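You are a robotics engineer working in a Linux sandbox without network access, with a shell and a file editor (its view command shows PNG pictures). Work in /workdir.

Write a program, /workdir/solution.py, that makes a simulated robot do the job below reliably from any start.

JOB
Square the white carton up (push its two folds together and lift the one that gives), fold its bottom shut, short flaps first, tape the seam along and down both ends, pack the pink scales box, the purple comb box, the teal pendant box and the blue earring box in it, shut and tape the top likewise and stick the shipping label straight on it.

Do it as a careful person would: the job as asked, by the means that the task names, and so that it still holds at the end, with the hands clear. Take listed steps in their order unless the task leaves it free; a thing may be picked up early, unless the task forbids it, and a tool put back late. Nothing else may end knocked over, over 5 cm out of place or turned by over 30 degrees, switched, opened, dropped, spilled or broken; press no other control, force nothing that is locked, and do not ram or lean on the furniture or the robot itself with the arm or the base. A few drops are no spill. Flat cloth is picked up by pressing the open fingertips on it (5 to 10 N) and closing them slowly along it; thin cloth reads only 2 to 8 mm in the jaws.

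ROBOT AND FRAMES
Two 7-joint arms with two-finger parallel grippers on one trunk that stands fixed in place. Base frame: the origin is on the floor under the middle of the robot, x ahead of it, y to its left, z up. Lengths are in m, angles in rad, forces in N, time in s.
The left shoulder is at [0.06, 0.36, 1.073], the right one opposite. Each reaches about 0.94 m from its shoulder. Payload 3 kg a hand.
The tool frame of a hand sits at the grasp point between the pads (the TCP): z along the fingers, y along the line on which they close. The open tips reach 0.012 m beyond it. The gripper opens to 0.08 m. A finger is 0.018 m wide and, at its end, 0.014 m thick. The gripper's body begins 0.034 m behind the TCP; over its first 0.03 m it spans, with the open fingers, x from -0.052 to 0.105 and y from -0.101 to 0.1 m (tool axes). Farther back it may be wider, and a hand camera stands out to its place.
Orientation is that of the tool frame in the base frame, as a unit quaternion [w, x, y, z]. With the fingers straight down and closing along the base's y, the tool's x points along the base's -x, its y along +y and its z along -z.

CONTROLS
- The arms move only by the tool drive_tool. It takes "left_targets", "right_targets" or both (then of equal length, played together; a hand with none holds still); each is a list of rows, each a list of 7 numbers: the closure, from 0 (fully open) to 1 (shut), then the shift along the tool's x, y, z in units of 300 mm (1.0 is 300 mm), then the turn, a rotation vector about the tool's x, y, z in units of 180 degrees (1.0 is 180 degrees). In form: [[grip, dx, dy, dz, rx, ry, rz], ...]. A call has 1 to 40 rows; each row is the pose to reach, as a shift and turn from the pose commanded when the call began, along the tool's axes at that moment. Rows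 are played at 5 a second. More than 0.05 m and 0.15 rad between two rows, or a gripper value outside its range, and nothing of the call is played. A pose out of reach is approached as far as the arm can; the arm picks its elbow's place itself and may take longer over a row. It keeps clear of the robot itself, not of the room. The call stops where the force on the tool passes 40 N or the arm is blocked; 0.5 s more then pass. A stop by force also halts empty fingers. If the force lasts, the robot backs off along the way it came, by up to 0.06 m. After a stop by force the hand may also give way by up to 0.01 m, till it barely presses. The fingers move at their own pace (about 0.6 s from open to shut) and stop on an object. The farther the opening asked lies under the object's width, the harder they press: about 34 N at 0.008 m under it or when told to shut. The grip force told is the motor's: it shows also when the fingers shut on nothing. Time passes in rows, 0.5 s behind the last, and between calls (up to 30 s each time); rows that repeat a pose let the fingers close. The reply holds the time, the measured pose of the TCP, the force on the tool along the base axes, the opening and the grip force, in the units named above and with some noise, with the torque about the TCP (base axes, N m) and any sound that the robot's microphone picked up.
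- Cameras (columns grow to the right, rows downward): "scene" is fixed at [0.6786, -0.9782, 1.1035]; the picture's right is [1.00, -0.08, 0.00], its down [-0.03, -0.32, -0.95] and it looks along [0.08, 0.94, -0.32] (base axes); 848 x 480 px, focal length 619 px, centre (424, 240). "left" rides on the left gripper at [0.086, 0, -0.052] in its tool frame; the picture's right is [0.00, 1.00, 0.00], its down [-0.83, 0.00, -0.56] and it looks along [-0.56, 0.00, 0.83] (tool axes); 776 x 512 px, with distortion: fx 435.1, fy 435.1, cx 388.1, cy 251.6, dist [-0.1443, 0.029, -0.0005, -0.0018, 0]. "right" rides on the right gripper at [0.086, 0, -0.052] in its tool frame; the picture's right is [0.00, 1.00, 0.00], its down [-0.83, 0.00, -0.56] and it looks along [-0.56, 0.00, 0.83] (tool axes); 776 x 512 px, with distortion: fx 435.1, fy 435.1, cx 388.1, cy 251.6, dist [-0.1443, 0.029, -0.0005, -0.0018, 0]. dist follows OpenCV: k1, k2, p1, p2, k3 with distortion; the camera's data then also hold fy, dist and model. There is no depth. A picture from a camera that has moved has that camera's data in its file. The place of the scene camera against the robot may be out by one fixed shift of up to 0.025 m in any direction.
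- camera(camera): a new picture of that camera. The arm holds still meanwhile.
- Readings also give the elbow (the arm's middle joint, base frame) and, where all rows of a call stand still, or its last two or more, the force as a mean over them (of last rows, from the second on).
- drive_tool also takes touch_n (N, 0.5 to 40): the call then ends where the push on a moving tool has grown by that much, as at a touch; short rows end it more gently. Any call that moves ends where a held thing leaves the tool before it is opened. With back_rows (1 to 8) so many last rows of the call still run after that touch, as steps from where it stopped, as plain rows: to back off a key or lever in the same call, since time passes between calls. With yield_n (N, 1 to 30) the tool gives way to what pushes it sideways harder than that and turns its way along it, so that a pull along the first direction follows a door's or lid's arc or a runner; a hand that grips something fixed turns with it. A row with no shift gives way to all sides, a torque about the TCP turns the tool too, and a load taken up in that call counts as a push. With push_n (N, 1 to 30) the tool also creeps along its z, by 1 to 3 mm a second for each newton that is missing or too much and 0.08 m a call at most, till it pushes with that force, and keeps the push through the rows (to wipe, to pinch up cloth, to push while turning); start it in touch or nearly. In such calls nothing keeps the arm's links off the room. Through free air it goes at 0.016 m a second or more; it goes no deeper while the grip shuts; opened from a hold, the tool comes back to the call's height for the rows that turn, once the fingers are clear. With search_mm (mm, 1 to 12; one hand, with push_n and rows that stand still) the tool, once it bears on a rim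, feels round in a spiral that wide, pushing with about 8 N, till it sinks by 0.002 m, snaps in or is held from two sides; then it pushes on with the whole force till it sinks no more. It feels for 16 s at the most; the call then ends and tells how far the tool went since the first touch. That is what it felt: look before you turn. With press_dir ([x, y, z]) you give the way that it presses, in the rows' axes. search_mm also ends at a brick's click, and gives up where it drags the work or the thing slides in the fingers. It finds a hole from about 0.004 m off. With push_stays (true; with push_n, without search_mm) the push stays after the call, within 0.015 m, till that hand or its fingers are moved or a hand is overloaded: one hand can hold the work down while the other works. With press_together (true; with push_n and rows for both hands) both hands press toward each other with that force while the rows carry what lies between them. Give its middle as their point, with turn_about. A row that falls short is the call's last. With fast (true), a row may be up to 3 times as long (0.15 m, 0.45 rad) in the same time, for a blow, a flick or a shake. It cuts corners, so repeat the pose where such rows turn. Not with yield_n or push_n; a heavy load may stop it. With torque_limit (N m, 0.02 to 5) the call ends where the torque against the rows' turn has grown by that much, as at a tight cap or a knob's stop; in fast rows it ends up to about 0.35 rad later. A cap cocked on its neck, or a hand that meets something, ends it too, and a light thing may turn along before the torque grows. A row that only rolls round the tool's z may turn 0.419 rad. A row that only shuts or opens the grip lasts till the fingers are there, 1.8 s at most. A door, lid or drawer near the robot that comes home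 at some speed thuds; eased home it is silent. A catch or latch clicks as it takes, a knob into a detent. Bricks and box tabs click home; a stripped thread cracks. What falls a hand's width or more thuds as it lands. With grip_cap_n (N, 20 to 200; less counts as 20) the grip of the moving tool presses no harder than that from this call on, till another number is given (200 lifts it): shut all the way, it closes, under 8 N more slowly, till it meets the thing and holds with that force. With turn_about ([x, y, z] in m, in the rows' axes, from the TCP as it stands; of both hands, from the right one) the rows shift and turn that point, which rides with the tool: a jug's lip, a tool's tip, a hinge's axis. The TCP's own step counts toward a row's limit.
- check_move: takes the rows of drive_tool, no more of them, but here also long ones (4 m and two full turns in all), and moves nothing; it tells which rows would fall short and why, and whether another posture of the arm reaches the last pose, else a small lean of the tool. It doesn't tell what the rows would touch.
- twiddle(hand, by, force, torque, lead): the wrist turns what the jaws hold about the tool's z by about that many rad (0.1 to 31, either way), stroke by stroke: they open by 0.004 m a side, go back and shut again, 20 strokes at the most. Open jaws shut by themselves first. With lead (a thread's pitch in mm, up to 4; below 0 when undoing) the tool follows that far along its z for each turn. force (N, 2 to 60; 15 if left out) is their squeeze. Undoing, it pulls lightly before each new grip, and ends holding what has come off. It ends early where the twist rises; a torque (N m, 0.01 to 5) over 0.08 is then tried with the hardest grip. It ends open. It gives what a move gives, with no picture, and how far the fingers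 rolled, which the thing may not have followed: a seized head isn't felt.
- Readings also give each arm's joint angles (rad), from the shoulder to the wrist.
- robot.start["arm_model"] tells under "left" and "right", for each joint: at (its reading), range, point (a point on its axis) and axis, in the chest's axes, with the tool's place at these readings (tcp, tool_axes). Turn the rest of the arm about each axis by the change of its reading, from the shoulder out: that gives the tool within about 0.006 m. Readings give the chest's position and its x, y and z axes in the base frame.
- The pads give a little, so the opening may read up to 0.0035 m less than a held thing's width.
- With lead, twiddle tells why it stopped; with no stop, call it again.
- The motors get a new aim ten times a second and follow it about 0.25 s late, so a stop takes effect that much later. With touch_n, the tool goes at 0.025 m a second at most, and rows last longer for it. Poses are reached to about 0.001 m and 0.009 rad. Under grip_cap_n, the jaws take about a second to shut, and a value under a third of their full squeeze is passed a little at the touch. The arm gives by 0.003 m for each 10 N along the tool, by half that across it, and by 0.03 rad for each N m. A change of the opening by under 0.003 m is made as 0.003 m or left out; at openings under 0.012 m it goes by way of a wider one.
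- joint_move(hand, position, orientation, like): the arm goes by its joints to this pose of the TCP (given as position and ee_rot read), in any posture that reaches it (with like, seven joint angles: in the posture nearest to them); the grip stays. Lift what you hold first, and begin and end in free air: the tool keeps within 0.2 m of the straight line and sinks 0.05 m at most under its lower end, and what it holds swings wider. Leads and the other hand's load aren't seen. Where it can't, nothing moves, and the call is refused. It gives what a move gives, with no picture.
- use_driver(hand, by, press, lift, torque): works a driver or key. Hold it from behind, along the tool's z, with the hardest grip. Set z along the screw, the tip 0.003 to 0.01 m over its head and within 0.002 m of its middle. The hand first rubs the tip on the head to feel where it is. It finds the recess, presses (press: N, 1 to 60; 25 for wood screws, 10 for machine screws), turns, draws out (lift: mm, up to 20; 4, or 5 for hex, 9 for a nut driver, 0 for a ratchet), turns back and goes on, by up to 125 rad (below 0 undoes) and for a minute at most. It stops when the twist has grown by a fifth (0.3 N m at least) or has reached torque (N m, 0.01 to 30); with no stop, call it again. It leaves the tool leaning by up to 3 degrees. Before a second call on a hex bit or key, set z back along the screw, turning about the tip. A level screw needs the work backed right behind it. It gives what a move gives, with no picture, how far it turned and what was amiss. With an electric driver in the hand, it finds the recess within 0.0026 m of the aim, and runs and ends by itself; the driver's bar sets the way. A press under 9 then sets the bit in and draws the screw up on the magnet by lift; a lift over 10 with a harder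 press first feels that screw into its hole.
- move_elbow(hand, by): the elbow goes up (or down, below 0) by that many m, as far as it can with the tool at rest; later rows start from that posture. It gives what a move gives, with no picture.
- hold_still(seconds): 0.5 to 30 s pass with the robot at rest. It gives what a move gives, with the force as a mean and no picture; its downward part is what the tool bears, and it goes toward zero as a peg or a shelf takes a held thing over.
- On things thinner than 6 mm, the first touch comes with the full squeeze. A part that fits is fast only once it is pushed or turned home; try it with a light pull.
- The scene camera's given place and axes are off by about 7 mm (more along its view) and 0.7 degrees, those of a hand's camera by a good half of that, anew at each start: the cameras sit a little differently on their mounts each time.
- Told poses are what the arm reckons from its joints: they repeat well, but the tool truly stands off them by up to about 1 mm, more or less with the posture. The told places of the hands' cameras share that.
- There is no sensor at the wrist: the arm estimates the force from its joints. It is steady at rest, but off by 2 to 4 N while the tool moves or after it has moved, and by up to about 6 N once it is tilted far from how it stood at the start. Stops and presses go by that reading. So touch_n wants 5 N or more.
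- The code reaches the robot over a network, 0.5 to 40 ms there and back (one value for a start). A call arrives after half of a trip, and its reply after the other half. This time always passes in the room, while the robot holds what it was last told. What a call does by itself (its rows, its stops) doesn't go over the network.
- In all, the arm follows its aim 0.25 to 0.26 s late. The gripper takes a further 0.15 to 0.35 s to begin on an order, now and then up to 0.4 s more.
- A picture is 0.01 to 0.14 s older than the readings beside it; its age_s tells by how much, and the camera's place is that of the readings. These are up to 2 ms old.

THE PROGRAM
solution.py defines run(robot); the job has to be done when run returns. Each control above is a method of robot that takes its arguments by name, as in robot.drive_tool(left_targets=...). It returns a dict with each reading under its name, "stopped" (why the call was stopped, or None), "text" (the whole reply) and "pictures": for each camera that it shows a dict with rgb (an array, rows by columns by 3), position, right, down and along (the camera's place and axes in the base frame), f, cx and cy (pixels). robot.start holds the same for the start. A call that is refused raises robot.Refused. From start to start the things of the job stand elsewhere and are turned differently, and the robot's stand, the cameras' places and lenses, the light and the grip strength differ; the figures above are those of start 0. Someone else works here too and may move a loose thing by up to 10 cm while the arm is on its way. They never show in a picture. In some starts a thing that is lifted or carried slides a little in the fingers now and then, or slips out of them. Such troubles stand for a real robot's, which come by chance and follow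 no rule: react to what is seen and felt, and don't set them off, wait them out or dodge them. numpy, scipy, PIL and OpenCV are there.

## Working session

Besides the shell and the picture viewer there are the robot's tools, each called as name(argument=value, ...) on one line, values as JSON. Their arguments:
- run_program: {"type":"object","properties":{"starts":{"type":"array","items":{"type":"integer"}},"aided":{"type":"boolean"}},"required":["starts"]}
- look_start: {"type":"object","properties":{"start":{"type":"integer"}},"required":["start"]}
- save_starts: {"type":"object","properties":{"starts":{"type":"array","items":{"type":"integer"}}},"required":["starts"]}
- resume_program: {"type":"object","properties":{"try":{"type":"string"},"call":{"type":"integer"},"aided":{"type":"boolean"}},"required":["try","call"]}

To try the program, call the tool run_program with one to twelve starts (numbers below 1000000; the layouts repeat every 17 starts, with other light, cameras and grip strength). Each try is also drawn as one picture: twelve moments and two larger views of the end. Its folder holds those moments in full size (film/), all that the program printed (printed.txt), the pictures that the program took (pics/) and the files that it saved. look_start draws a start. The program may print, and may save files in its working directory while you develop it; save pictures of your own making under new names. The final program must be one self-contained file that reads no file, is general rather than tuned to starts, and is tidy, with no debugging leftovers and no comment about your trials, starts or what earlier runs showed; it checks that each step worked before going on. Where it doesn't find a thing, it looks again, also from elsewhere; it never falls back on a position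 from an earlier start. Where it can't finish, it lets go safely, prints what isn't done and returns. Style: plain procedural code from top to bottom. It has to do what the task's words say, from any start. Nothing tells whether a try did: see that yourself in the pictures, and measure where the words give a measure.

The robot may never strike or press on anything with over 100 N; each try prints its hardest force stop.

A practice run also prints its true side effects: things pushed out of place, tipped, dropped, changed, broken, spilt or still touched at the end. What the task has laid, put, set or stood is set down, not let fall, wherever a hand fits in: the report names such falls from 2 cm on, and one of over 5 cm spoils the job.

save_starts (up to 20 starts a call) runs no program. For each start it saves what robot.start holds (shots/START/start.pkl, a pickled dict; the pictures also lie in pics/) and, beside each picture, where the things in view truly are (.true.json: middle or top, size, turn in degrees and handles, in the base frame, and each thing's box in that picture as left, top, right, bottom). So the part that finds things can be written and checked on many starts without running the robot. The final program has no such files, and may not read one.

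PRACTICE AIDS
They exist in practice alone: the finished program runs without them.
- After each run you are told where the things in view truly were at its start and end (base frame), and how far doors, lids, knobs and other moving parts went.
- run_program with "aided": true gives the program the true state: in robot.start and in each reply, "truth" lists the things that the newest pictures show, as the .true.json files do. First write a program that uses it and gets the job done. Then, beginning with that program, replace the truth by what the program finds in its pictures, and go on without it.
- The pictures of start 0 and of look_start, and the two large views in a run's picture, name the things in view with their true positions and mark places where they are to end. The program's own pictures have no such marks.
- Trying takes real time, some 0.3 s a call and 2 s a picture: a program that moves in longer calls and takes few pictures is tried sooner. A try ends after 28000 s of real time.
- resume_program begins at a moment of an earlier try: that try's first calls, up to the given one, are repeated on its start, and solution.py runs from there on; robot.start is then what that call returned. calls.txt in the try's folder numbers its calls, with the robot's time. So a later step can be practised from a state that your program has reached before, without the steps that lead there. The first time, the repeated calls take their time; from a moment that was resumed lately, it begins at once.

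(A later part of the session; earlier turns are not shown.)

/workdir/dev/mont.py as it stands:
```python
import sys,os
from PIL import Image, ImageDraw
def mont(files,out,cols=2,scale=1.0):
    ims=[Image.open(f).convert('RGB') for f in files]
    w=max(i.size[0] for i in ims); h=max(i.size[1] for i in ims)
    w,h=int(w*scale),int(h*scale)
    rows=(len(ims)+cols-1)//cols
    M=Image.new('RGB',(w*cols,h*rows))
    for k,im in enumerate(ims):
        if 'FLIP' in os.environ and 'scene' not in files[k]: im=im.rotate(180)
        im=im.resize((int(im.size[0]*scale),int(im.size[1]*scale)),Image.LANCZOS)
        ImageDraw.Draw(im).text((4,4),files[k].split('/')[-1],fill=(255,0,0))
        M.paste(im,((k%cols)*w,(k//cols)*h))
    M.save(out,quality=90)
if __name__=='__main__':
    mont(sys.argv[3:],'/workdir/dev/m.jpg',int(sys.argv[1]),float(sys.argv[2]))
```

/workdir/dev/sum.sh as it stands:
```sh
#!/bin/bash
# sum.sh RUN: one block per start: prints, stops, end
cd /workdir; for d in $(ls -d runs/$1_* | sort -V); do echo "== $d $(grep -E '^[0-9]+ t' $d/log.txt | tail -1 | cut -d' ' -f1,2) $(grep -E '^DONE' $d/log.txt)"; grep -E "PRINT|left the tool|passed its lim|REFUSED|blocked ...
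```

run_program(starts=[15,20,37,38,39,40,41,42], aided=true)

```text
start 15: the program ran to its end; ended at 1033 s after 464 calls; force stops 0; side effects: none; picture: runs/085_start15/film.png
truly, at the start (base frame, m): white carton middle [0.741, -0.165, 0.742], turned -83.0 degrees; pink scales box middle [0.603, 0.039, 0.756], turned -85.0 degrees; white carton inside top [0.697, -0.171, 0.828], turned -83.0 degrees; purple comb box middle [0.676, 0.067, 0.752], turned -91.0 degrees; teal pendant box middle [0.603, 0.249, 0.754], turned 89.0 degrees; blue earring box middle [0.698, 0.208, 0.755], turned 18.0 degrees; shipping label middle [0.845, 0.082, 0.815], turned -101.0 degrees; white carton back bottom flap middle [0.669, -0.346, 0.752], turned to 0.0 degrees (shut 90.0, open 0.0); white carton right bottom flap middle [0.678, -0.38, 0.745], turned to -0.0 degrees (shut 90.0, open 0.0); white carton back wall middle [0.762, -0.334, 0.752], turned to 178.0 degrees (shut 90.0, open 0.0); white carton front bottom flap middle [0.648, -0.177, 0.742], turned to 0.0 degrees (shut 90.0, open 0.0); white carton right wall middle [0.767, -0.369, 0.745], turned to 2.0 degrees (shut 90.0, open 0.0); white carton left bottom flap middle [0.648, -0.142, 0.749], turned to 0.0 degrees (shut 90.0, open 0.0); white carton left wall middle [0.737, -0.131, 0.749], turned to 2.0 degrees (shut 90.0, open 0.0); label feeder middle [0.87, 0.078, 0.777], turned -101.0 degrees; white carton back top flap middle [0.856, -0.322, 0.752], turned to 0.0 degrees (shut 90.0, open 0.0)
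truly, at the end (base frame, m): white carton middle [0.641, -0.05, 0.792], turned 1.0 degrees; shipping label middle [0.642, -0.091, 0.845], turned -89.0 degrees; white carton back top flap middle [0.637, -0.18, 0.843], turned to 90.2 degrees (shut 90.0, open 0.0); white carton back wall middle [0.638, -0.224, 0.793], turned to 87.9 degrees (shut 90.0, open 0.0); teal tape gun middle [0.8, -0.516, 0.769], turned 5.0 degrees; white carton front top flap middle [0.642, -0.093, 0.843], turned to 90.3 degrees (shut 90.0, open 0.0); white carton left top flap middle [0.561, -0.14, 0.838], turned to 91.1 degrees (shut 90.0, open 0.0); white carton right top flap middle [0.718, -0.134, 0.837], turned to 93.6 degrees (shut 90.0, open 0.0); label feeder middle [0.87, 0.078, 0.777], turned -101.0 degrees
truly, parts that move: white carton back bottom flap turns from 90 (shut) to 0 (open) degrees: 0 at the start, 0 to 90 on the way, 89.9 at the end; white carton right bottom flap turns from 90 (shut) to 0 (open) degrees: -0 at the start, -0 to 153.4 on the way, 89.7 at the end; white carton back wall turns from 90 (shut) to 0 (open) degrees: 178 at the start, 45 to 178 on the way, 87.9 at the end; white carton front bottom flap turns from 90 (shut) to 0 (open) degrees: 0 at the start, 0 to 89.9 on the way, 89.9 at the end; white carton right wall turns from 90 (shut) to 0 (open) degrees: 2 at the start, 2 to 135 on the way, 92.1 at the end; white carton left bottom flap turns from 90 (shut) to 0 (open) degrees: 0 at the start, 0 to 160.9 on the way, 89.7 at the end; white carton left wall turns from 90 (shut) to 0 (open) degrees: 2 at the start, 2 to 135 on the way, 92.1 at the end; white carton back top flap turns from 90 (shut) to 0 (open) degrees: 0 at the start, -0.1 to 90.3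 on the way, 90.2 at the end

start 20: the program ran to its end; ended at 1038 s after 488 calls; force stops 0; side effects: none; picture: runs/085_start20/film.png
truly, at the start (base frame, m): white carton middle [0.704, -0.068, 0.742], turned -77.0 degrees; pink scales box middle [0.656, 0.133, 0.756], turned 73.0 degrees; white carton inside top [0.66, -0.078, 0.828], turned -77.0 degrees; purple comb box middle [0.778, 0.173, 0.752], turned -70.0 degrees; teal pendant box middle [0.65, 0.256, 0.754], turned -80.0 degrees; blue earring box middle [0.846, 0.347, 0.755], turned -12.0 degrees; shipping label middle [0.893, 0.134, 0.815], turned -108.0 degrees; white carton back bottom flap middle [0.65, -0.254, 0.752], turned to 0.0 degrees (shut 90.0, open 0.0); white carton right bottom flap middle [0.662, -0.288, 0.745], turned to -0.0 degrees (shut 90.0, open 0.0); white carton front bottom flap middle [0.612, -0.089, 0.742], turned to 0.0 degrees (shut 90.0, open 0.0); white carton left bottom flap middle [0.608, -0.054, 0.749], turned to 0.0 degrees (shut 90.0, open 0.0); white carton back wall middle [0.742, -0.233, 0.752], turned to 178.0 degrees (shut 90.0, open 0.0); white carton right wall middle [0.75, -0.268, 0.745], turned to 2.0 degrees (shut 90.0, open 0.0); white carton left wall middle [0.696, -0.034, 0.749], turned to 2.0 degrees (shut 90.0, open 0.0); white carton back top flap middle [0.833, -0.212, 0.752], turned to 0.0 degrees (shut 90.0, open 0.0); white carton right top flap middle [0.837, -0.247, 0.745], turned to -0.0 degrees (shut 90.0, open 0.0)
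truly, at the end (base frame, m): white carton middle [0.641, -0.053, 0.792], turned 2.0 degrees; shipping label middle [0.643, -0.097, 0.845], turned -88.0 degrees; white carton back top flap middle [0.64, -0.184, 0.843], turned to 90.0 degrees (shut 90.0, open 0.0); white carton back wall middle [0.642, -0.227, 0.792], turned to 88.1 degrees (shut 90.0, open 0.0); white carton front top flap middle [0.642, -0.096, 0.843], turned to 90.2 degrees (shut 90.0, open 0.0); white carton left top flap middle [0.562, -0.145, 0.837], turned to 93.5 degrees (shut 90.0, open 0.0); white carton right top flap middle [0.72, -0.136, 0.838], turned to 91.1 degrees (shut 90.0, open 0.0); white carton left wall middle [0.519, -0.145, 0.792], turned to 91.9 degrees (shut 90.0, open 0.0)
truly, parts that move: white carton back bottom flap turns from 90 (shut) to 0 (open) degrees: 0 at the start, 0 to 90.3 on the way, 90 at the end; white carton right bottom flap turns from 90 (shut) to 0 (open) degrees: -0 at the start, -0.1 to 157.9 on the way, 90 at the end; white carton front bottom flap turns from 90 (shut) to 0 (open) degrees: 0 at the start, 0 to 90.3 on the way, 90 at the end; white carton left bottom flap turns from 90 (shut) to 0 (open) degrees: 0 at the start, 0 to 157.9 on the way, 89.9 at the end; white carton back wall turns from 90 (shut) to 0 (open) degrees: 178 at the start, 45 to 178 on the way, 88.1 at the end; white carton right wall turns from 90 (shut) to 0 (open) degrees: 2 at the start, 2 to 135 on the way, 91.9 at the end; white carton left wall turns from 90 (shut) to 0 (open) degrees: 2 at the start, 2 to 135 on the way, 91.9 at the end; white carton back top flap turns from 90 (shut) to 0 (open) degrees: 0 at the start, -0.4 to 90.1 on the way, 90 at the end

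start 37: the program ran to its end; ended at 397 s after 206 calls; force stops 0; side effects: parcel front bottom is still touched; parcel gun is still touched; picture: runs/085_start37/film.png
truly, at the start (base frame, m): white carton middle [0.704, -0.068, 0.742], turned -77.0 degrees; pink scales box middle [0.656, 0.133, 0.756], turned 73.0 degrees; white carton inside top [0.66, -0.078, 0.828], turned -77.0 degrees; purple comb box middle [0.778, 0.173, 0.752], turned -70.0 degrees; teal pendant box middle [0.65, 0.256, 0.754], turned -80.0 degrees; blue earring box middle [0.846, 0.347, 0.755], turned -12.0 degrees; shipping label middle [0.893, 0.134, 0.815], turned -108.0 degrees; white carton back bottom flap middle [0.65, -0.254, 0.752], turned to 0.0 degrees (shut 90.0, open 0.0); white carton front bottom flap middle [0.612, -0.089, 0.742], turned to 0.0 degrees (shut 90.0, open 0.0); white carton right bottom flap middle [0.662, -0.288, 0.745], turned to -0.0 degrees (shut 90.0, open 0.0); white carton left bottom flap middle [0.608, -0.054, 0.749], turned to 0.0 degrees (shut 90.0, open 0.0); white carton left wall middle [0.696, -0.034, 0.749], turned to 2.0 degrees (shut 90.0, open 0.0); white carton back wall middle [0.742, -0.233, 0.752], turned to 178.0 degrees (shut 90.0, open 0.0); white carton right wall middle [0.75, -0.268, 0.745], turned to 2.0 degrees (shut 90.0, open 0.0); white carton left top flap middle [0.783, -0.013, 0.749], turned to 0.0 degrees (shut 90.0, open 0.0); label feeder middle [0.918, 0.125, 0.777], turned -108.0 degrees
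truly, at the end (base frame, m): white carton middle [0.647, -0.05, 0.876], turned -179.0 degrees; pink scales box middle [0.675, 0.152, 0.756], turned 73.0 degrees; purple comb box middle [0.778, 0.173, 0.752], turned -70.0 degrees; teal pendant box middle [0.65, 0.256, 0.754], turned -80.0 degrees; blue earring box middle [0.846, 0.347, 0.755], turned -12.0 degrees; white carton front bottom flap middle [0.648, -0.093, 0.927], turned to 90.4 degrees (shut 90.0, open 0.0); teal tape gun middle [0.402, -0.138, 1.001], turned -5.0 degrees; white carton back bottom flap middle [0.65, -0.181, 0.927], turned to 90.2 degrees (shut 90.0, open 0.0); white carton right wall middle [0.527, -0.138, 0.876], turned to 90.4 degrees (shut 90.0, open 0.0); white carton back wall middle [0.65, -0.224, 0.876], turned to 89.6 degrees (shut 90.0, open 0.0); white carton front top flap middle [0.647, -0.051, 0.783], turned to 1.3 degrees (shut 90.0, open 0.0); white carton right top flap middle [0.527, -0.138, 0.787], turned to 0.0 degrees (shut 90.0, open 0.0); white carton back top flap middle [0.65, -0.223, 0.783], turned to 1.2 degrees (shut 90.0, open 0.0); label feeder middle [0.918, 0.125, 0.777], turned -108.0 degrees
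truly, parts that move: white carton back bottom flap turns from 90 (shut) to 0 (open) degrees: 0 at the start, 0 to 90.3 on the way, 90.2 at the end; white carton front bottom flap turns from 90 (shut) to 0 (open) degrees: 0 at the start, 0 to 90.4 on the way, 90.4 at the end; white carton right bottom flap turns from 90 (shut) to 0 (open) degrees: -0 at the start, -0 to 155.3 on the way, 92.9 at the end; white carton left bottom flap turns from 90 (shut) to 0 (open) degrees: 0 at the start, 0 to 161.2 on the way, 93.8 at the end; white carton left wall turns from 90 (shut) to 0 (open) degrees: 2 at the start, 2 to 135 on the way, 90.4 at the end; white carton back wall turns from 90 (shut) to 0 (open) degrees: 178 at the start, 45 to 178 on the way, 89.6 at the end; white carton right wall turns from 90 (shut) to 0 (open) degrees: 2 at the start, 2 to 135 on the way, 90.4 at the end; white carton left top flap turns from 90 (shut) to 0 (open) degrees: 0 at the start, 0 to 0.1 on the way, 0.1 at the end
Laying the gun down, because the tape does not take on the carton's end.
The tape gun is not back yet, because the arm stopped: a pose is out of reach.
The tape gun is not back yet, because the arm stopped: a pose is out of reach.
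The tape gun is not back yet, because the arm stopped: a pose is out of reach.
The tape gun is not back yet, because the arm stopped: a pose is out of reach.
The tape gun is not back yet, because the arm stopped: a pose is out of reach.
The tape gun is not back yet, because the arm stopped: a pose is out of reach.
TROUBLE tape the bottom the tape gun could not be laid back

start 38: the program ran to its end; ended at 1022 s after 489 calls; force stops 0; side effects: none; picture: runs/085_start38/film.png
truly, at the start (base frame, m): white carton middle [0.699, -0.071, 0.742], turned -70.0 degrees; pink scales box middle [0.737, 0.233, 0.756], turned 157.0 degrees; white carton inside top [0.657, -0.087, 0.828], turned -70.0 degrees; purple comb box middle [0.665, 0.41, 0.752], turned 21.0 degrees; teal pendant box middle [0.621, 0.277, 0.754], turned 9.0 degrees; blue earring box middle [0.86, 0.366, 0.755], turned -175.0 degrees; shipping label middle [0.881, 0.157, 0.815], turned -95.0 degrees; white carton left bottom flap middle [0.603, -0.069, 0.749], turned to 0.0 degrees (shut 90.0, open 0.0); white carton front bottom flap middle [0.611, -0.103, 0.742], turned to 0.0 degrees (shut 90.0, open 0.0); white carton left wall middle [0.688, -0.038, 0.749], turned to 2.0 degrees (shut 90.0, open 0.0); white carton back bottom flap middle [0.669, -0.263, 0.752], turned to 0.0 degrees (shut 90.0, open 0.0); white carton back wall middle [0.757, -0.231, 0.752], turned to 178.0 degrees (shut 90.0, open 0.0); white carton right bottom flap middle [0.684, -0.295, 0.745], turned to -0.0 degrees (shut 90.0, open 0.0); white carton left top flap middle [0.772, -0.008, 0.749], turned to 0.0 degrees (shut 90.0, open 0.0); white carton front top flap middle [0.788,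 -0.04, 0.742], turned to 0.0 degrees (shut 90.0, open 0.0); white carton right wall middle [0.769, -0.265, 0.745], turned to 2.0 degrees (shut 90.0, open 0.0)
truly, at the end (base frame, m): white carton middle [0.643, -0.051, 0.792], turned 2.0 degrees; shipping label middle [0.645, -0.093, 0.846], turned -87.0 degrees; white carton back top flap middle [0.643, -0.182, 0.843], turned to 89.7 degrees (shut 90.0, open 0.0); white carton back wall middle [0.644, -0.225, 0.792], turned to 88.5 degrees (shut 90.0, open 0.0); white carton front top flap middle [0.644, -0.095, 0.843], turned to 89.7 degrees (shut 90.0, open 0.0); teal tape gun middle [0.815, -0.491, 0.769], turned -7.0 degrees; white carton left top flap middle [0.565, -0.142, 0.838], turned to 92.1 degrees (shut 90.0, open 0.0); white carton right top flap middle [0.722, -0.134, 0.838], turned to 91.5 degrees (shut 90.0, open 0.0); white carton left wall middle [0.522, -0.143, 0.792], turned to 91.5 degrees (shut 90.0, open 0.0)
truly, parts that move: white carton left bottom flap turns from 90 (shut) to 0 (open) degrees: 0 at the start, 0 to 158.1 on the way, 89.9 at the end; white carton front bottom flap turns from 90 (shut) to 0 (open) degrees: 0 at the start, 0 to 90.3 on the way, 90 at the end; white carton left wall turns from 90 (shut) to 0 (open) degrees: 2 at the start, 2 to 134.7 on the way, 91.5 at the end; white carton back bottom flap turns from 90 (shut) to 0 (open) degrees: 0 at the start, 0 to 90.3 on the way, 90 at the end; white carton back wall turns from 90 (shut) to 0 (open) degrees: 178 at the start, 45.3 to 178 on the way, 88.5 at the end; white carton right bottom flap turns from 90 (shut) to 0 (open) degrees: -0 at the start, -0 to 156 on the way, 89.9 at the end; white carton left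 top flap turns from 90 (shut) to 0 (open) degrees: 0 at the start, 0 to 158.3 on the way, 92.1 at the end; white carton front top flap turns from 90 (shut) to 0 (open) degrees: 0 at the start, 0 to 90.3 on the way, 89.7 at the end
The tape gun is not back yet, because a held thing slipped out of the fingers.

start 39: the program ran to its end; ended at 975 s after 445 calls; force stops 0; side effects: none; picture: runs/085_start39/film.png
truly, at the start (base frame, m): white carton middle [0.673, -0.078, 0.742], turned -73.0 degrees; pink scales box middle [0.608, 0.122, 0.756], turned -85.0 degrees; white carton inside top [0.63, -0.091, 0.828], turned -73.0 degrees; purple comb box middle [0.728, 0.158, 0.752], turned 64.0 degrees; teal pendant box middle [0.655, 0.281, 0.754], turned -78.0 degrees; blue earring box middle [0.829, 0.331, 0.755], turned 131.0 degrees; shipping label middle [0.876, 0.142, 0.815], turned -112.0 degrees; white carton back bottom flap middle [0.632, -0.268, 0.752], turned to 0.0 degrees (shut 90.0, open 0.0); white carton right bottom flap middle [0.646, -0.301, 0.745], turned to -0.0 degrees (shut 90.0, open 0.0); white carton back wall middle [0.722, -0.241, 0.752], turned to 178.0 degrees (shut 90.0, open 0.0); white carton front bottom flap middle [0.583, -0.106, 0.742], turned to 0.0 degrees (shut 90.0, open 0.0); white carton right wall middle [0.732, -0.275, 0.745], turned to 2.0 degrees (shut 90.0, open 0.0); white carton left bottom flap middle [0.576, -0.071, 0.749], turned to 0.0 degrees (shut 90.0, open 0.0); white carton left wall middle [0.662, -0.045, 0.749], turned to 2.0 degrees (shut 90.0, open 0.0); white carton back top flap middle [0.812, -0.214, 0.752], turned to 0.0 degrees (shut 90.0, open 0.0); white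 carton right top flap middle [0.818, -0.248, 0.745], turned to -0.0 degrees (shut 90.0, open 0.0)
truly, at the end (base frame, m): white carton middle [0.643, -0.052, 0.795], turned 1.0 degrees; shipping label middle [0.651, -0.098, 0.847], turned -88.0 degrees; teal tape gun middle [0.774, -0.516, 0.769], turned -14.0 degrees; white carton back top flap middle [0.64, -0.184, 0.845], turned to 88.8 degrees (shut 90.0, open 0.0); white carton back wall middle [0.641, -0.226, 0.792], turned to 88.1 degrees (shut 90.0, open 0.0); white carton front top flap middle [0.644, -0.096, 0.845], turned to 89.6 degrees (shut 90.0, open 0.0); white carton left top flap middle [0.563, -0.143, 0.839], turned to 91.1 degrees (shut 90.0, open 0.0); white carton right top flap middle [0.72, -0.137, 0.836], turned to 95.5 degrees (shut 90.0, open 0.0); white carton left wall middle [0.52, -0.142, 0.793], turned to 91.9 degrees (shut 90.0, open 0.0)
truly, parts that move: white carton back bottom flap turns from 90 (shut) to 0 (open) degrees: 0 at the start, 0 to 89.3 on the way, 89.3 at the end; white carton right bottom flap turns from 90 (shut) to 0 (open) degrees: -0 at the start, -0 to 152.2 on the way, 89.7 at the end; white carton back wall turns from 90 (shut) to 0 (open) degrees: 178 at the start, 45.1 to 178 on the way, 88.1 at the end; white carton front bottom flap turns from 90 (shut) to 0 (open) degrees: 0 at the start, 0 to 89.3 on the way, 89.3 at the end; white carton right wall turns from 90 (shut) to 0 (open) degrees: 2 at the start, 2 to 134.9 on the way, 91.9 at the end; white carton left bottom flap turns from 90 (shut) to 0 (open) degrees: 0 at the start, 0 to 156.2 on the way, 89.7 at the end; white carton left wall turns from 90 (shut) to 0 (open) degrees: 2 at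 the start, 2 to 134.9 on the way, 91.9 at the end; white carton back top flap turns from 90 (shut) to 0 (open) degrees: 0 at the start, 0 to 90.3 on the way, 88.8 at the end

start 40: the program ran to its end; ended at 987 s after 448 calls; force stops 0; side effects: none; picture: runs/085_start40/film.png
truly, at the start (base frame, m): white carton middle [0.716, -0.161, 0.742], turned -72.0 degrees; pink scales box middle [0.587, 0.134, 0.756], turned -123.0 degrees; white carton inside top [0.673, -0.175, 0.828], turned -72.0 degrees; purple comb box middle [0.715, 0.101, 0.752], turned -136.0 degrees; teal pendant box middle [0.576, 0.246, 0.754], turned 39.0 degrees; blue earring box middle [0.77, 0.283, 0.755], turned 155.0 degrees; shipping label middle [0.85, 0.099, 0.815], turned -79.0 degrees; white carton back bottom flap middle [0.68, -0.352, 0.752], turned to 0.0 degrees (shut 90.0, open 0.0); white carton front bottom flap middle [0.626, -0.191, 0.742], turned to 0.0 degrees (shut 90.0, open 0.0); white carton left bottom flap middle [0.619, -0.156, 0.749], turned to 0.0 degrees (shut 90.0, open 0.0); white carton right bottom flap middle [0.695, -0.384, 0.745], turned to -0.0 degrees (shut 90.0, open 0.0); white carton back wall middle [0.769, -0.322, 0.752], turned to 178.0 degrees (shut 90.0, open 0.0); white carton left wall middle [0.704, -0.128, 0.749], turned to 2.0 degrees (shut 90.0, open 0.0); white carton right wall middle [0.78, -0.356, 0.745], turned to 2.0 degrees (shut 90.0, open 0.0); white carton back top flap middle [0.858, -0.293, 0.752], turned to 0.0 degrees (shut 90.0, open 0.0); white carton front top flap middle [0.805, -0.132, 0.742], turned to 0.0 degrees (shut 90.0, open 0.0)
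truly, at the end (base frame, m): white carton middle [0.641, -0.059, 0.797], turned 2.0 degrees; shipping label middle [0.649, -0.104, 0.849], turned -87.0 degrees; teal tape gun middle [0.746, -0.557, 0.769], turned 14.0 degrees; white carton back top flap middle [0.64, -0.191, 0.844], turned to 90.1 degrees (shut 90.0, open 0.0); white carton back wall middle [0.642, -0.233, 0.792], turned to 88.0 degrees (shut 90.0, open 0.0); white carton front top flap middle [0.643, -0.104, 0.846], turned to 90.4 degrees (shut 90.0, open 0.0); white carton left top flap middle [0.563, -0.152, 0.84], turned to 91.9 degrees (shut 90.0, open 0.0); white carton right top flap middle [0.72, -0.143, 0.839], turned to 93.9 degrees (shut 90.0, open 0.0); white carton left wall middle [0.52, -0.151, 0.795], turned to 92.0 degrees (shut 90.0, open 0.0); label feeder middle [0.876, 0.104, 0.777], turned -79.0 degrees
truly, parts that move: white carton back bottom flap turns from 90 (shut) to 0 (open) degrees: 0 at the start, 0 to 89.9 on the way, 88.4 at the end; white carton front bottom flap turns from 90 (shut) to 0 (open) degrees: 0 at the start, 0 to 88.4 on the way, 88.4 at the end; white carton left bottom flap turns from 90 (shut) to 0 (open) degrees: 0 at the start, 0 to 162.6 on the way, 89.7 at the end; white carton right bottom flap turns from 90 (shut) to 0 (open) degrees: -0 at the start, -0 to 151.7 on the way, 89.7 at the end; white carton back wall turns from 90 (shut) to 0 (open) degrees: 178 at the start, 45.2 to 178 on the way, 88 at the end; white carton left wall turns from 90 (shut) to 0 (open) degrees: 2 at the start, 2 to 134.8 on the way, 92 at the end; white carton right wall turns from 90 (shut) to 0 (open) degrees: 2 at the start, 2 to 134.8 on the way, 92 at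 the end; white carton back top flap turns from 90 (shut) to 0 (open) degrees: 0 at the start, 0 to 90.3 on the way, 90.1 at the end

start 41: the program ran to its end; ended at 1147 s after 553 calls; force stops 0; side effects: none; picture: runs/085_start41/film.png
truly, at the start (base frame, m): white carton middle [0.71, -0.138, 0.742], turned -79.0 degrees; pink scales box middle [0.647, 0.144, 0.756], turned -103.0 degrees; white carton inside top [0.666, -0.146, 0.828], turned -79.0 degrees; purple comb box middle [0.769, 0.084, 0.752], turned -65.0 degrees; teal pendant box middle [0.753, 0.347, 0.754], turned 76.0 degrees; blue earring box middle [0.705, 0.254, 0.755], turned 120.0 degrees; shipping label middle [0.875, 0.089, 0.815], turned -85.0 degrees; white carton back bottom flap middle [0.649, -0.322, 0.752], turned to 0.0 degrees (shut 90.0, open 0.0); white carton front bottom flap middle [0.618, -0.155, 0.742], turned to 0.0 degrees (shut 90.0, open 0.0); white carton right bottom flap middle [0.66, -0.356, 0.745], turned to -0.0 degrees (shut 90.0, open 0.0); white carton left bottom flap middle [0.615, -0.12, 0.749], turned to 0.0 degrees (shut 90.0, open 0.0); white carton back wall middle [0.742, -0.305, 0.752], turned to 178.0 degrees (shut 90.0, open 0.0); white carton right wall middle [0.748, -0.339, 0.745], turned to 2.0 degrees (shut 90.0, open 0.0); white carton left wall middle [0.703, -0.103, 0.749], turned to 2.0 degrees (shut 90.0, open 0.0); white carton back top flap middle [0.834, -0.287, 0.752], turned to 0.0 degrees (shut 90.0, open 0.0); white carton right top flap middle [0.837, -0.322, 0.745], turned to -0.0 degrees (shut 90.0, open 0.0)
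truly, at the end (base frame, m): white carton middle [0.639, -0.053, 0.792], turned 1.0 degrees; shipping label middle [0.643, -0.098, 0.845], turned -89.0 degrees; white carton back top flap middle [0.639, -0.183, 0.843], turned to 90.1 degrees (shut 90.0, open 0.0); white carton back wall middle [0.64, -0.226, 0.792], turned to 89.1 degrees (shut 90.0, open 0.0); white carton front top flap middle [0.64, -0.096, 0.843], turned to 90.0 degrees (shut 90.0, open 0.0); white carton left top flap middle [0.561, -0.142, 0.838], turned to 91.6 degrees (shut 90.0, open 0.0); white carton right top flap middle [0.718, -0.137, 0.839], turned to 90.3 degrees (shut 90.0, open 0.0); white carton left wall middle [0.517, -0.142, 0.792], turned to 90.9 degrees (shut 90.0, open 0.0)
truly, parts that move: white carton back bottom flap turns from 90 (shut) to 0 (open) degrees: 0 at the start, 0 to 90.2 on the way, 90 at the end; white carton front bottom flap turns from 90 (shut) to 0 (open) degrees: 0 at the start, 0 to 90.2 on the way, 90 at the end; white carton right bottom flap turns from 90 (shut) to 0 (open) degrees: -0 at the start, -0.1 to 153.5 on the way, 89.9 at the end; white carton left bottom flap turns from 90 (shut) to 0 (open) degrees: 0 at the start, 0 to 160.3 on the way, 89.9 at the end; white carton back wall turns from 90 (shut) to 0 (open) degrees: 178 at the start, 45.1 to 178 on the way, 89.1 at the end; white carton right wall turns from 90 (shut) to 0 (open) degrees: 2 at the start, 2 to 134.9 on the way, 90.9 at the end; white carton left wall turns from 90 (shut) to 0 (open) degrees: 2 at the start, 2 to 134.9 on the way, 90.9 at the end; white carton back top flap turns from 90 (shut) to 0 (open) degrees: 0 at the start, 0 to 90.2 on the way, 90.1 at the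 end
Laying the gun down, because the tape does not take on the carton's end.

start 42: the program ran to its end; ended at 682 s after 317 calls; force stops 0; side effects: parcel front top is still touched; parcel earring is still touched; picture: runs/085_start42/film.png
truly, at the start (base frame, m): white carton middle [0.718, -0.184, 0.742], turned -95.0 degrees; pink scales box middle [0.653, 0.148, 0.756], turned -100.0 degrees; white carton inside top [0.673, -0.18, 0.828], turned -95.0 degrees; purple comb box middle [0.625, 0.032, 0.752], turned 15.0 degrees; teal pendant box middle [0.729, 0.29, 0.754], turned 44.0 degrees; blue earring box middle [0.768, 0.16, 0.755], turned -94.0 degrees; shipping label middle [0.75, 0.044, 0.815], turned -97.0 degrees; white carton front bottom flap middle [0.624, -0.175, 0.742], turned to 0.0 degrees (shut 90.0, open 0.0); white carton back bottom flap middle [0.609, -0.345, 0.752], turned to 0.0 degrees (shut 90.0, open 0.0); white carton left bottom flap middle [0.631, -0.141, 0.749], turned to 0.0 degrees (shut 90.0, open 0.0); white carton right bottom flap middle [0.61, -0.38, 0.745], turned to -0.0 degrees (shut 90.0, open 0.0); label feeder middle [0.775, 0.041, 0.777], turned -97.0 degrees; white carton back wall middle [0.703, -0.353, 0.752], turned to 178.0 degrees (shut 90.0, open 0.0); white carton left wall middle [0.721, -0.149, 0.749], turned to 2.0 degrees (shut 90.0, open 0.0); white carton right wall middle [0.7, -0.388, 0.745], turned to 2.0 degrees (shut 90.0, open 0.0); white carton left top flap middle [0.81, -0.157, 0.749], turned to 0.0 degrees (shut 90.0, open 0.0)
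truly, at the end (base frame, m): white carton middle [0.646, -0.053, 0.792], turned 1.0 degrees; pink scales box middle [0.637, -0.14, 0.763], turned 90.0 degrees; purple comb box middle [0.647, -0.139, 0.79], turned -89.0 degrees; teal pendant box middle [0.646, -0.177, 0.818], turned 91.0 degrees; blue earring box middle [0.645, -0.094, 0.882], turned 91.0 degrees; white carton front top flap middle [0.646, -0.054, 0.886], turned to 5.4 degrees (shut 90.0, open 0.0); white carton back top flap middle [0.643, -0.223, 0.891], turned to 1.1 degrees (shut 90.0, open 0.0); white carton right top flap middle [0.767, -0.135, 0.885], turned to 0.0 degrees (shut 90.0, open 0.0); white carton left top flap middle [0.523, -0.139, 0.885], turned to 0.1 degrees (shut 90.0, open 0.0); white carton front bottom flap middle [0.647, -0.098, 0.742], turned to 88.6 degrees (shut 90.0, open 0.0); white carton back wall middle [0.644, -0.227, 0.798], turned to 88.1 degrees (shut 90.0, open 0.0); white carton right wall middle [0.767, -0.138, 0.795], turned to 91.9 degrees (shut 90.0, open 0.0); white carton left wall middle [0.523, -0.142, 0.795], turned to 91.9 degrees (shut 90.0, open 0.0); white carton right bottom flap middle [0.724, -0.139, 0.748], turned to 89.7 degrees (shut 90.0, open 0.0); white carton left bottom flap middle [0.566, -0.144, 0.748], turned to 89.7 degrees (shut 90.0, open 0.0); white carton back bottom flap middle [0.643, -0.185, 0.744], turned to 88.2 degrees (shut 90.0, open 0.0)
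truly, parts that move: white carton front bottom flap turns from 90 (shut) to 0 (open) degrees: 0 at the start, 0 to 88.7 on the way, 88.6 at the end; white carton back bottom flap turns from 90 (shut) to 0 (open) degrees: 0 at the start, 0 to 89.7 on the way, 88.2 at the end; white carton left bottom flap turns from 90 (shut) to 0 (open) degrees: 0 at the start, 0 to 159.9 on the way, 89.7 at the end; white carton right bottom flap turns from 90 (shut) to 0 (open) degrees: -0 at the start, -0 to 154 on the way, 89.7 at the end; white carton back wall turns from 90 (shut) to 0 (open) degrees: 178 at the start, 45 to 178 on the way, 88.1 at the end; white carton left wall turns from 90 (shut) to 0 (open) degrees: 2 at the start, 2 to 135 on the way, 91.9 at the end; white carton right wall turns from 90 (shut) to 0 (open) degrees: 2 at the start, 2 to 135 on the way, 91.9 at the end; white carton left top flap turns from 90 (shut) to 0 (open) degrees: 0 at the start, 0 to 0.1 on the way, 0.1 at the end
TROUBLE pack the boxes the hand does not fit into the carton
```

```bash
cd /workdir
dev/sum.sh 085 | cut -c1-140; awk '/STEP 3/{f=1} f' runs/085_start37/log.txt | grep -v "pic v" | sed -E 's/C\[[^;]*;? ?//; s/ e-?[0-9]+,[0-9]+//; s/roll_on_end.roll:[0-9]+/end/; s/press_top.roll:[0-9]+/top/' | grep -v "= $" | cut -c1-200 | awk '/^[0-9]/{printf "\n%s",$0; next} {printf " %s",$0}' | tail -n +14 | cut -c1-250 | tail -75
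```

```text
== runs/085_start15 463 t1033 DONE real 997
== runs/085_start20 487 t1038 DONE real 1038
== runs/085_start37 203 t397 
      1 PRINT Laying the gun down, because the tape does not take on the carton's end.
      6 PRINT The tape gun is not back yet, because the arm stopped: a pose is out of reach.
      1 PRINT TROUBLE tape the bottom the tape gun could not be laid back
== runs/085_start38 488 t1022 DONE real 1012
      1 155 t336 return_gun/put_gun_back:997 stopped in row 20 (right hand): the held thing left the tool
      1 PRINT The tape gun is not back yet, because a held thing slipped out of the fingers.
== runs/085_start39 444 t975 DONE real 952
== runs/085_start40 447 t987 DONE real 976
== runs/085_start41 552 t1147 DONE real 1140
      1 PRINT Laying the gun down, because the tape does not take on the carton's end.
== runs/085_start42 314 t682 
      1 PRINT TROUBLE pack the boxes the hand does not fit into the carton
125 t268 take_gun/grip:169 r[809, -478, 770] F[0, 2, 1] T0.18 w22.1      = gun[.853 -.454 .769] y8.0 t0    handle [ -1.   0. -13.] 0.112 plate 13 [-46.  17.   6.]
127 t269 tape_seam/bring_gun:1029 r[810, -477, 793] F[-2, 0, -6] T-0.13 w22.1      = gun[.853 -.453 .786] y8.0 t7
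128 t277 tape_seam/bring_gun:1032 r[724, -429, 958] F[-1, 0, -4] T-0.47 w22.1      = gun[.741 -.438 .907] y-88.0 t73
129 t280 tape_seam/bring_gun:1032 r[724, -435, 963] F[0, -1, -1] T-0.54 w22.1      = gun[.741 -.424 .912] y88.0 t96    handle [-2.  0. -8.] 0.208 plate 16 [-49.  17.  17.]
131 t284 tape_seam/bring_gun:1032 r[813, -139, 981] F[-1, -1, -4] T-0.46 w22.1      = gun[.834 -.128 .931] y55.0 t96    handle [-1.  0. -6.] 0.231 plate 21 [-50.  18.  17.]
133 t286 lay_tape/roll:1056 r[845, -145, 1063] F[0, 0, -3] T-0.46 w22.1      = gun[.857 -.14 1.01] y-170.0 t89
134 t287 lay_tape/settle:177 r[846, -146, 1064] F[-1, 0, -3] T-0.60 w22.1      = gun[.858 -.141 1.011] y-169.0 t89
135 t288 end r[838, -145, 1065] F[0, 0, -3] T-0.57 w22.1      = gun[.849 -.14 1.012] y-169.0 t89
136 t289 end r[836, -145, 1065] F[1, -1, -3] T-0.57 w22.1      = gun[.847 -.14 1.011] y-169.0 t89
137 t291 end r[834, -146, 1066] F[3, 0, -2] T-0.83 w22.1      = gun[.846 -.141 1.012] y-169.0 t89
138 t292 end r[833, -146, 1066] F[4, 0, -2] T-1.04 w22.1      = gun[.845 -.141 1.012] y-167.0 t89
139 t293 end r[833, -146, 1066] F[3, 0, -2] T-1.16 w22.1
140 t294 end r[833, -146, 1065] F[3, 0, -2] T-1.21 w22.5      = gun[.845 -.141 1.011] y-167.0 t89
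141 t295 end r[833, -146, 1065] F[3, -1, -2] T-1.23 w22.9      = gun[.845 -.141 1.011] y-168.0 t89
142 t296 end r[833, -146, 1065] F[2, -1, -2] T-1.41 w23.3
143 t298 end r[833, -146, 1078] F[4, 0, -3] T-1.33 w23.5 heard: rip      = gun[.845 -.141 1.023] y-164.0 t89
144 t299 end r[833, -146, 1077] F[4, 0, -3] T-1.28 w23.9      = gun[.845 -.141 1.023] y-166.0 t89
145 t300 end r[833, -146, 1077] F[4, 0, -3] T-1.28 w24.6      = gun[.845 -.142 1.022] y-162.0 t88
146 t301 end r[834, -146, 1077] F[4, 0, -2] T-1.24 w25.2      = gun[.845 -.141 1.022] y-159.0 t88
147 t302 end r[834, -146, 1077] F[5, 0, -2] T-1.41 w25.6      = gun[.845 -.142 1.022] y-160.0 t88
148 t304 end r[833, -147, 1089] F[6, 0, -3] T-1.42 w25.8 heard: rip      = gun[.845 -.142 1.034] y-160.0 t88
149 t305 end r[833, -146, 1101] F[6, -1, -3] T-1.31 w26.0      = gun[.845 -.142 1.045] y-159.0 t88
150 t306 end r[834, -146, 1102] F[6, -1, -3] T-1.35 w26.5      = gun[.845 -.142 1.046] y-157.0 t88
151 t307 end r[834, -146, 1102] F[6, -1, -2] T-1.38 w27.3      = gun[.845 -.142 1.046] y-156.0 t88
152 t309 end r[834, -146, 1113] F[4, 0, -2] T-1.35 w27.5      = gun[.845 -.142 1.057] y-155.0 t88
153 t317 lay_tape/roll:1056 r[739, -146, 1153] F[2, -2, -2] T-0.31 w22.1      = gun[.77 -.144 1.101] y-11.0 t87
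154 t318 top r[738, -146, 1151] F[2, -2, -1] T-0.31 w22.1      = gun[.77 -.144 1.099] y-11.0 t87
155 t319 top r[738, -146, 1149] F[2, -2, -1] T-0.32 w22.1      = gun[.769 -.143 1.097] y-11.0 t87
156 t320 top r[738, -146, 1147] F[1, -2, -1] T-0.34 w22.1      = gun[.769 -.143 1.095] y-11.0 t87
157 t321 top r[739, -146, 1144] F[0, -1, 1] T-0.30 w22.1      = gun[.77 -.144 1.093] y-11.0 t87
158 t322 top r[739, -146, 1143] F[0, -1, 1] T-0.39 w22.1      = gun[.77 -.144 1.091] y-11.0 t87
159 t324 top r[738, -146, 1142] F[0, -2, 6] T-0.45 w22.1      = gun[.77 -.143 1.09] y-11.0 t87
160 t327 lay_tape/roll:1056 r[698, -146, 1142] F[3, 0, 7] T-0.68 w22.1      = gun[.73 -.144 1.091] y-10.0 t87
161 t330 tape_seam/lay_tape:1100 l[578, 19, 994] F[-1, 0, 0] T0.03 w63.8
162 t331 lay_tape/grip:169 l[578, 19, 994] F[-1, 1, 0] T0.02 w79.8
163 t335 tape_seam/lay_tape:1102 l[645, -79, 956] F[-1, 0, 0] T-0.10 w79.8
164 t338 tape_seam/lay_tape:1103 l[644, -79, 944] F[-4, 0, 12] T0.00 w79.8      = gun[.73 -.144 1.09] y-11.0 t87
165 t346 top r[560, -147, 1123] F[2, 1, 2] T-0.33 w22.1 heard: snap, rip      = gun[.607 -.144 1.086] y-4.0 t88
166 t347 top r[560, -146, 1122] F[1, 0, 6] T-0.66 w22.1      = gun[.607 -.144 1.085] y-4.0 t88
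167 t352 top r[478, -148, 1110] F[1, -2, 0] T-0.47 w22.1 heard: rip, rip, rip      = gun[.53 -.144 1.079] y-3.0 t88
168 t353 top r[478, -147, 1110] F[0, -2, 4] T-0.79 w22.1
169 t358 lay_tape/roll:1056 r[400, -148, 1097] F[1, 1, 1] T-0.75 w22.1 heard: rip, rip, rip      = gun[.455 -.145 1.072] y-3.0 t88
170 t362 lay_tape/roll:1056 r[358, -148, 1057] F[0, 0, -1] T-0.12 w22.1      = gun[.415 -.145 1.038] y-3.0 t88
171 t364 end r[362, -148, 1057] F[0, -1, -2] T-0.14 w22.1      = gun[.42 -.145 1.039] y-3.0 t88
172 t365 end r[364, -148, 1057] F[0, -1, -3] T-0.18 w22.1      = gun[.421 -.145 1.039] y-3.0 t88
173 t366 end r[366, -148, 1057] F[-1, 0, -2] T-0.07 w22.1      = gun[.423 -.145 1.038] y-3.0 t88
174 t367 end r[368, -149, 1057] F[-1, -1, -3] T0.11 w22.1      = gun[.425 -.145 1.038] y-3.0 t89
175 t368 end r[368, -148, 1057] F[-1, -1, -3] T0.12 w22.3
176 t369 end r[368, -148, 1057] F[-1, 0, -3] T0.06 w22.9      = gun[.425 -.146 1.037] y-3.0 t89
177 t370 end r[368, -148, 1057] F[-2, 0, -3] T0.17 w23.1      = gun[.426 -.145 1.037] y-3.0 t89
178 t371 end r[367, -148, 1057] F[-2, 0, -3] T0.20 w23.5      = gun[.425 -.146 1.037] y-3.0 t89
179 t372 end r[368, -148, 1056] F[-3, 1, -3] T0.25 w24.1      = gun[.425 -.146 1.036] y-4.0 t89
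180 t374 end r[368, -148, 1056] F[-3, 0, -2] T0.29 w24.8      = gun[.426 -.147 1.036] y-4.0 t89
181 t375 end r[368, -148, 1056] F[-4, 0, -2] T0.28 w25.2      = gun[.426 -.147 1.036] y-4.0 t90
182 t376 end r[367, -148, 1057] F[-4, 0, -3] T0.29 w26.0
183 t377 end r[367, -148, 1056] F[-4, 0, -2] T0.39 w26.5
184 t378 end r[367, -148, 1056] F[-4, 0, -2] T0.41 w27.1      = gun[.426 -.147 1.035] y-5.0 t90
185 t379 end r[367, -148, 1057] F[-3, 0, -3] T0.42 w27.7      = gun[.426 -.147 1.036] y-5.0 t90
186 t381 end r[367, -148, 1046] F[-4, 1, -1] T0.40 w27.9      = gun[.426 -.148 1.025] y-5.0 t90
187 t382 end r[367, -148, 1034] F[-4, 1, -2] T0.55 w28.1      = gun[.426 -.149 1.013] y-5.0 t90
188 t384 end r[366, -148, 1024] F[-4, 0, -2] T0.53 w28.3      = gun[.426 -.149 1.003] y-5.0 t90
189 t385 end r[367, -148, 1012] F[-5, 0, -2] T0.50 w28.6      = gun[.426 -.149 .991] y-5.0 t90 PRINT Laying the gun down, because the tape does not take on the carton's end.
190 t386 return_gun/grip:169 r[367, -148, 1012] F[-5, 0, -2] T0.51 w28.6
191 t389 return_gun/withdraw_gun:1043 r[346, -142, 1020] F[0, -1, -2] T-0.28 w28.3      = gun[.406 -.142 1.001] y-5.0 t91
193 t390 return_gun/withdraw_gun:1044 r[346, -142, 1020] F[0, -1, -2] T-0.25 w28.3 right hand out of reach, approached as far as the arm can: row 1 (row 1: joint 4 at its end (1 is at the shoulder); s PRINT The tape gun is not back yet, because the a
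194 t390 return_gun/grip:169 r[346, -142, 1020] F[0, -1, -2] T-0.26 w28.3
195 t391 return_gun/withdraw_gun:1043 r[345, -141, 1020] F[0, -1, -2] T-0.26 w28.3 right hand out of reach, approached as far as the arm can: row 1 (row 1: joint 4 at its end (1 is at the shoulder); s      = gun[.405 -.141 1.001] y-5.0 t91 PRINT The 
196 t392 return_gun/grip:169 r[345, -141, 1020] F[0, -1, -2] T-0.25 w28.3
197 t392 return_gun/withdraw_gun:1043 r[345, -141, 1020] F[0, -1, -2] T-0.27 w28.3 right hand out of reach, approached as far as the arm can: row 1 (row 1: joint 4 at its end (1 is at the shoulder); s PRINT The tape gun is not back yet, because the a
198 t393 return_gun/grip:169 r[345, -141, 1020] F[0, -1, -2] T-0.24 w28.3
199 t394 return_gun/withdraw_gun:1043 r[344, -140, 1020] F[0, -1, -1] T-0.19 w28.3 right hand out of reach, approached as far as the arm can: row 1 (row 1: joint 4 at its end (1 is at the shoulder); s      = gun[.404 -.14 1.001] y-5.0 t91 PRINT The t
200 t395 return_gun/grip:169 r[344, -140, 1020] F[0, -1, -1] T-0.21 w28.3
201 t395 return_gun/withdraw_gun:1043 r[344, -140, 1021] F[0, -1, -2] T-0.18 w28.3 right hand out of reach, approached as far as the arm can: row 1 (row 1: joint 4 at its end (1 is at the shoulder); s      = gun[.404 -.14 1.002] y-5.0 t91 PRINT The t
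202 t396 return_gun/grip:169 r[344, -140, 1021] F[0, -1, -2] T-0.19 w28.3
203 t397 return_gun/withdraw_gun:1043 r[342, -138, 1020] F[1, -1, 0] T-0.26 w28.3 right hand out of reach, approached as far as the arm can: row 1 (row 1: joint 4 at its end (1 is at the shoulder); sh      = gun[.402 -.138 1.001] y-5.0 t91 PRINT The 
```

```bash
cd /workdir && tail -42 runs/085_start42/log.txt | grep -v "pic v" | cut -c1-180; python3 dev/mont.py 2 0.8 runs/085_start42/v*left_trouble.png runs/085_start42/v*scene_trouble.png runs/085_start37/v*right_trouble.png runs/085_start37/v*scene_trouble.png
```

```text
297 t641 locate/travel:198 l[740, 159, 980] F[0, 0, -1] T0.05 w62.1 e22,127
     = C[.646 -.056 .798] y1.0 t92 Bb=88 fb=89 lw=92
   see blue True 0.83 [0.7697 0.1595] -94.0 err [2 0 0] 0 0.2s
299 t643 pick_box/grip:169 l[740, 159, 980] F[0, 0, -1] T0.08 w66.1 e22,127
300 t647 hover/travel:198 l[770, 167, 801] F[2, 0, 0] T0.25 w66.1 e23,119
     = C[.646 -.056 .798] y1.0 t92 Bb=88 lw=92
   see blue True 0.99 [0.7685 0.1586] -93.4 err [ 0 -1  0] 1 0.3s
302 t648 pack_boxes/pick_box:650 l[769, 166, 791] F[0, 0, -2] T-0.02 w66.1 e23,118
303 t651 pack_boxes/pick_box:651 l[769, 166, 756] F[2, 0, 1] T0.20 w66.1 e23,116
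304 t653 pick_box/grip:169 l[769, 166, 756] F[1, 0, 1] T0.20 w49.2 e23,116
     = blue[.769 .16 .755] y-94.0 t0
305 t660 stow_box/travel:198 l[645, -115, 981] F[0, 1, 1] T-0.02 w49.2 e12,122
     = blue[.645 -.109 .98] y90.0 t0
306 t661 travel/settle:177 l[644, -114, 980] F[1, 1, 0] T0.08 w49.2 e12,122
     = blue[.644 -.108 .978] y90.0 t0
307 t662 pack_boxes/stow_box:668 l[645, -113, 960] F[2, -1, -1] T0.15 w49.2 e11,121
     = blue[.645 -.107 .959] y90.0 t0
308 t666 pack_boxes/stow_box:669 l[645, -113, 882] F[0, 0, 1] T-0.07 w49.1 e10,118 TOUCH
     = C[.646 -.056 .797] y1.0 t91 Bb=88 lw=92; blue[.645 -.107 .881] y91.0 t0
309 t667 pack_boxes/stow_box:668 l[644, -109, 961] F[2, -2, -2] T0.23 w49.1 e12,122
     = C[.646 -.056 .798] y1.0 t92 Bb=88 lw=92; blue[.644 -.103 .96] y90.0 t0
310 t671 pack_boxes/stow_box:669 l[645, -109, 884] F[0, 1, 2] T-0.01 w49.1 e11,119 TOUCH
     = C[.646 -.053 .793] y1.0 t89 Bb=88 ft=6 lw=92; blue[.645 -.103 .883] y90.0 t0
311 t672 pack_boxes/stow_box:668 l[644, -104, 959] F[1, -2, -2] T0.09 w49.1 e12,122
     = C[.646 -.056 .798] y1.0 t92 Bb=88 lw=92; blue[.644 -.099 .957] y90.0 t0
312 t676 pack_boxes/stow_box:669 l[645, -104, 884] F[1, 1, 4] T0.07 w49.1 e11,119 TOUCH
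     = C[.646 -.053 .793] y1.0 t89 Bb=88 ft=6 lw=92; blue[.645 -.098 .883] y90.0 t0
313 t677 pack_boxes/stow_box:668 l[643, -100, 959] F[-1, -1, -1] T0.11 w49.1 e12,123
     = C[.646 -.057 .798] y1.0 t92 Bb=88 lw=92; blue[.643 -.094 .957] y91.0 t0
314 t682 pack_boxes/stow_box:669 l[645, -100, 884] F[2, 0, 2] T0.27 w49.1 e11,120 TOUCH
     = C[.646 -.053 .792] y1.0 t88 Bb=88 ft=5 lw=92; blue[.645 -.094 .883] y91.0 t0
TROUBLE the hand does not fit into the carton [('pack_boxes', 696), ('stow_box', 674)]
[[1.175, 0.993, -0.77, 1.285, 0.702, 1.131, 1.934], [-0.552, -0.051, 0.319, 2.101, 0.019, 1.087, -0.243]] [[0.227, 0.1081, 1.1959], [0.127, -0.371, 1.3929]]
PRINT TROUBLE pack the boxes the hand does not fit into the carton
     = C[.646 -.053 .792] y1.0 t88 Bb=88 fb=89 ft=5 lb=90 lw=92 rb=90; pink[.637 -.14 .763] y90.0 t5; purple[.647 -.139 .79] y-89.0 t5; teal[.646 -.177 .818] y91.0 t5
     = blue[.645 -.094 .882] y91.0 t0
```

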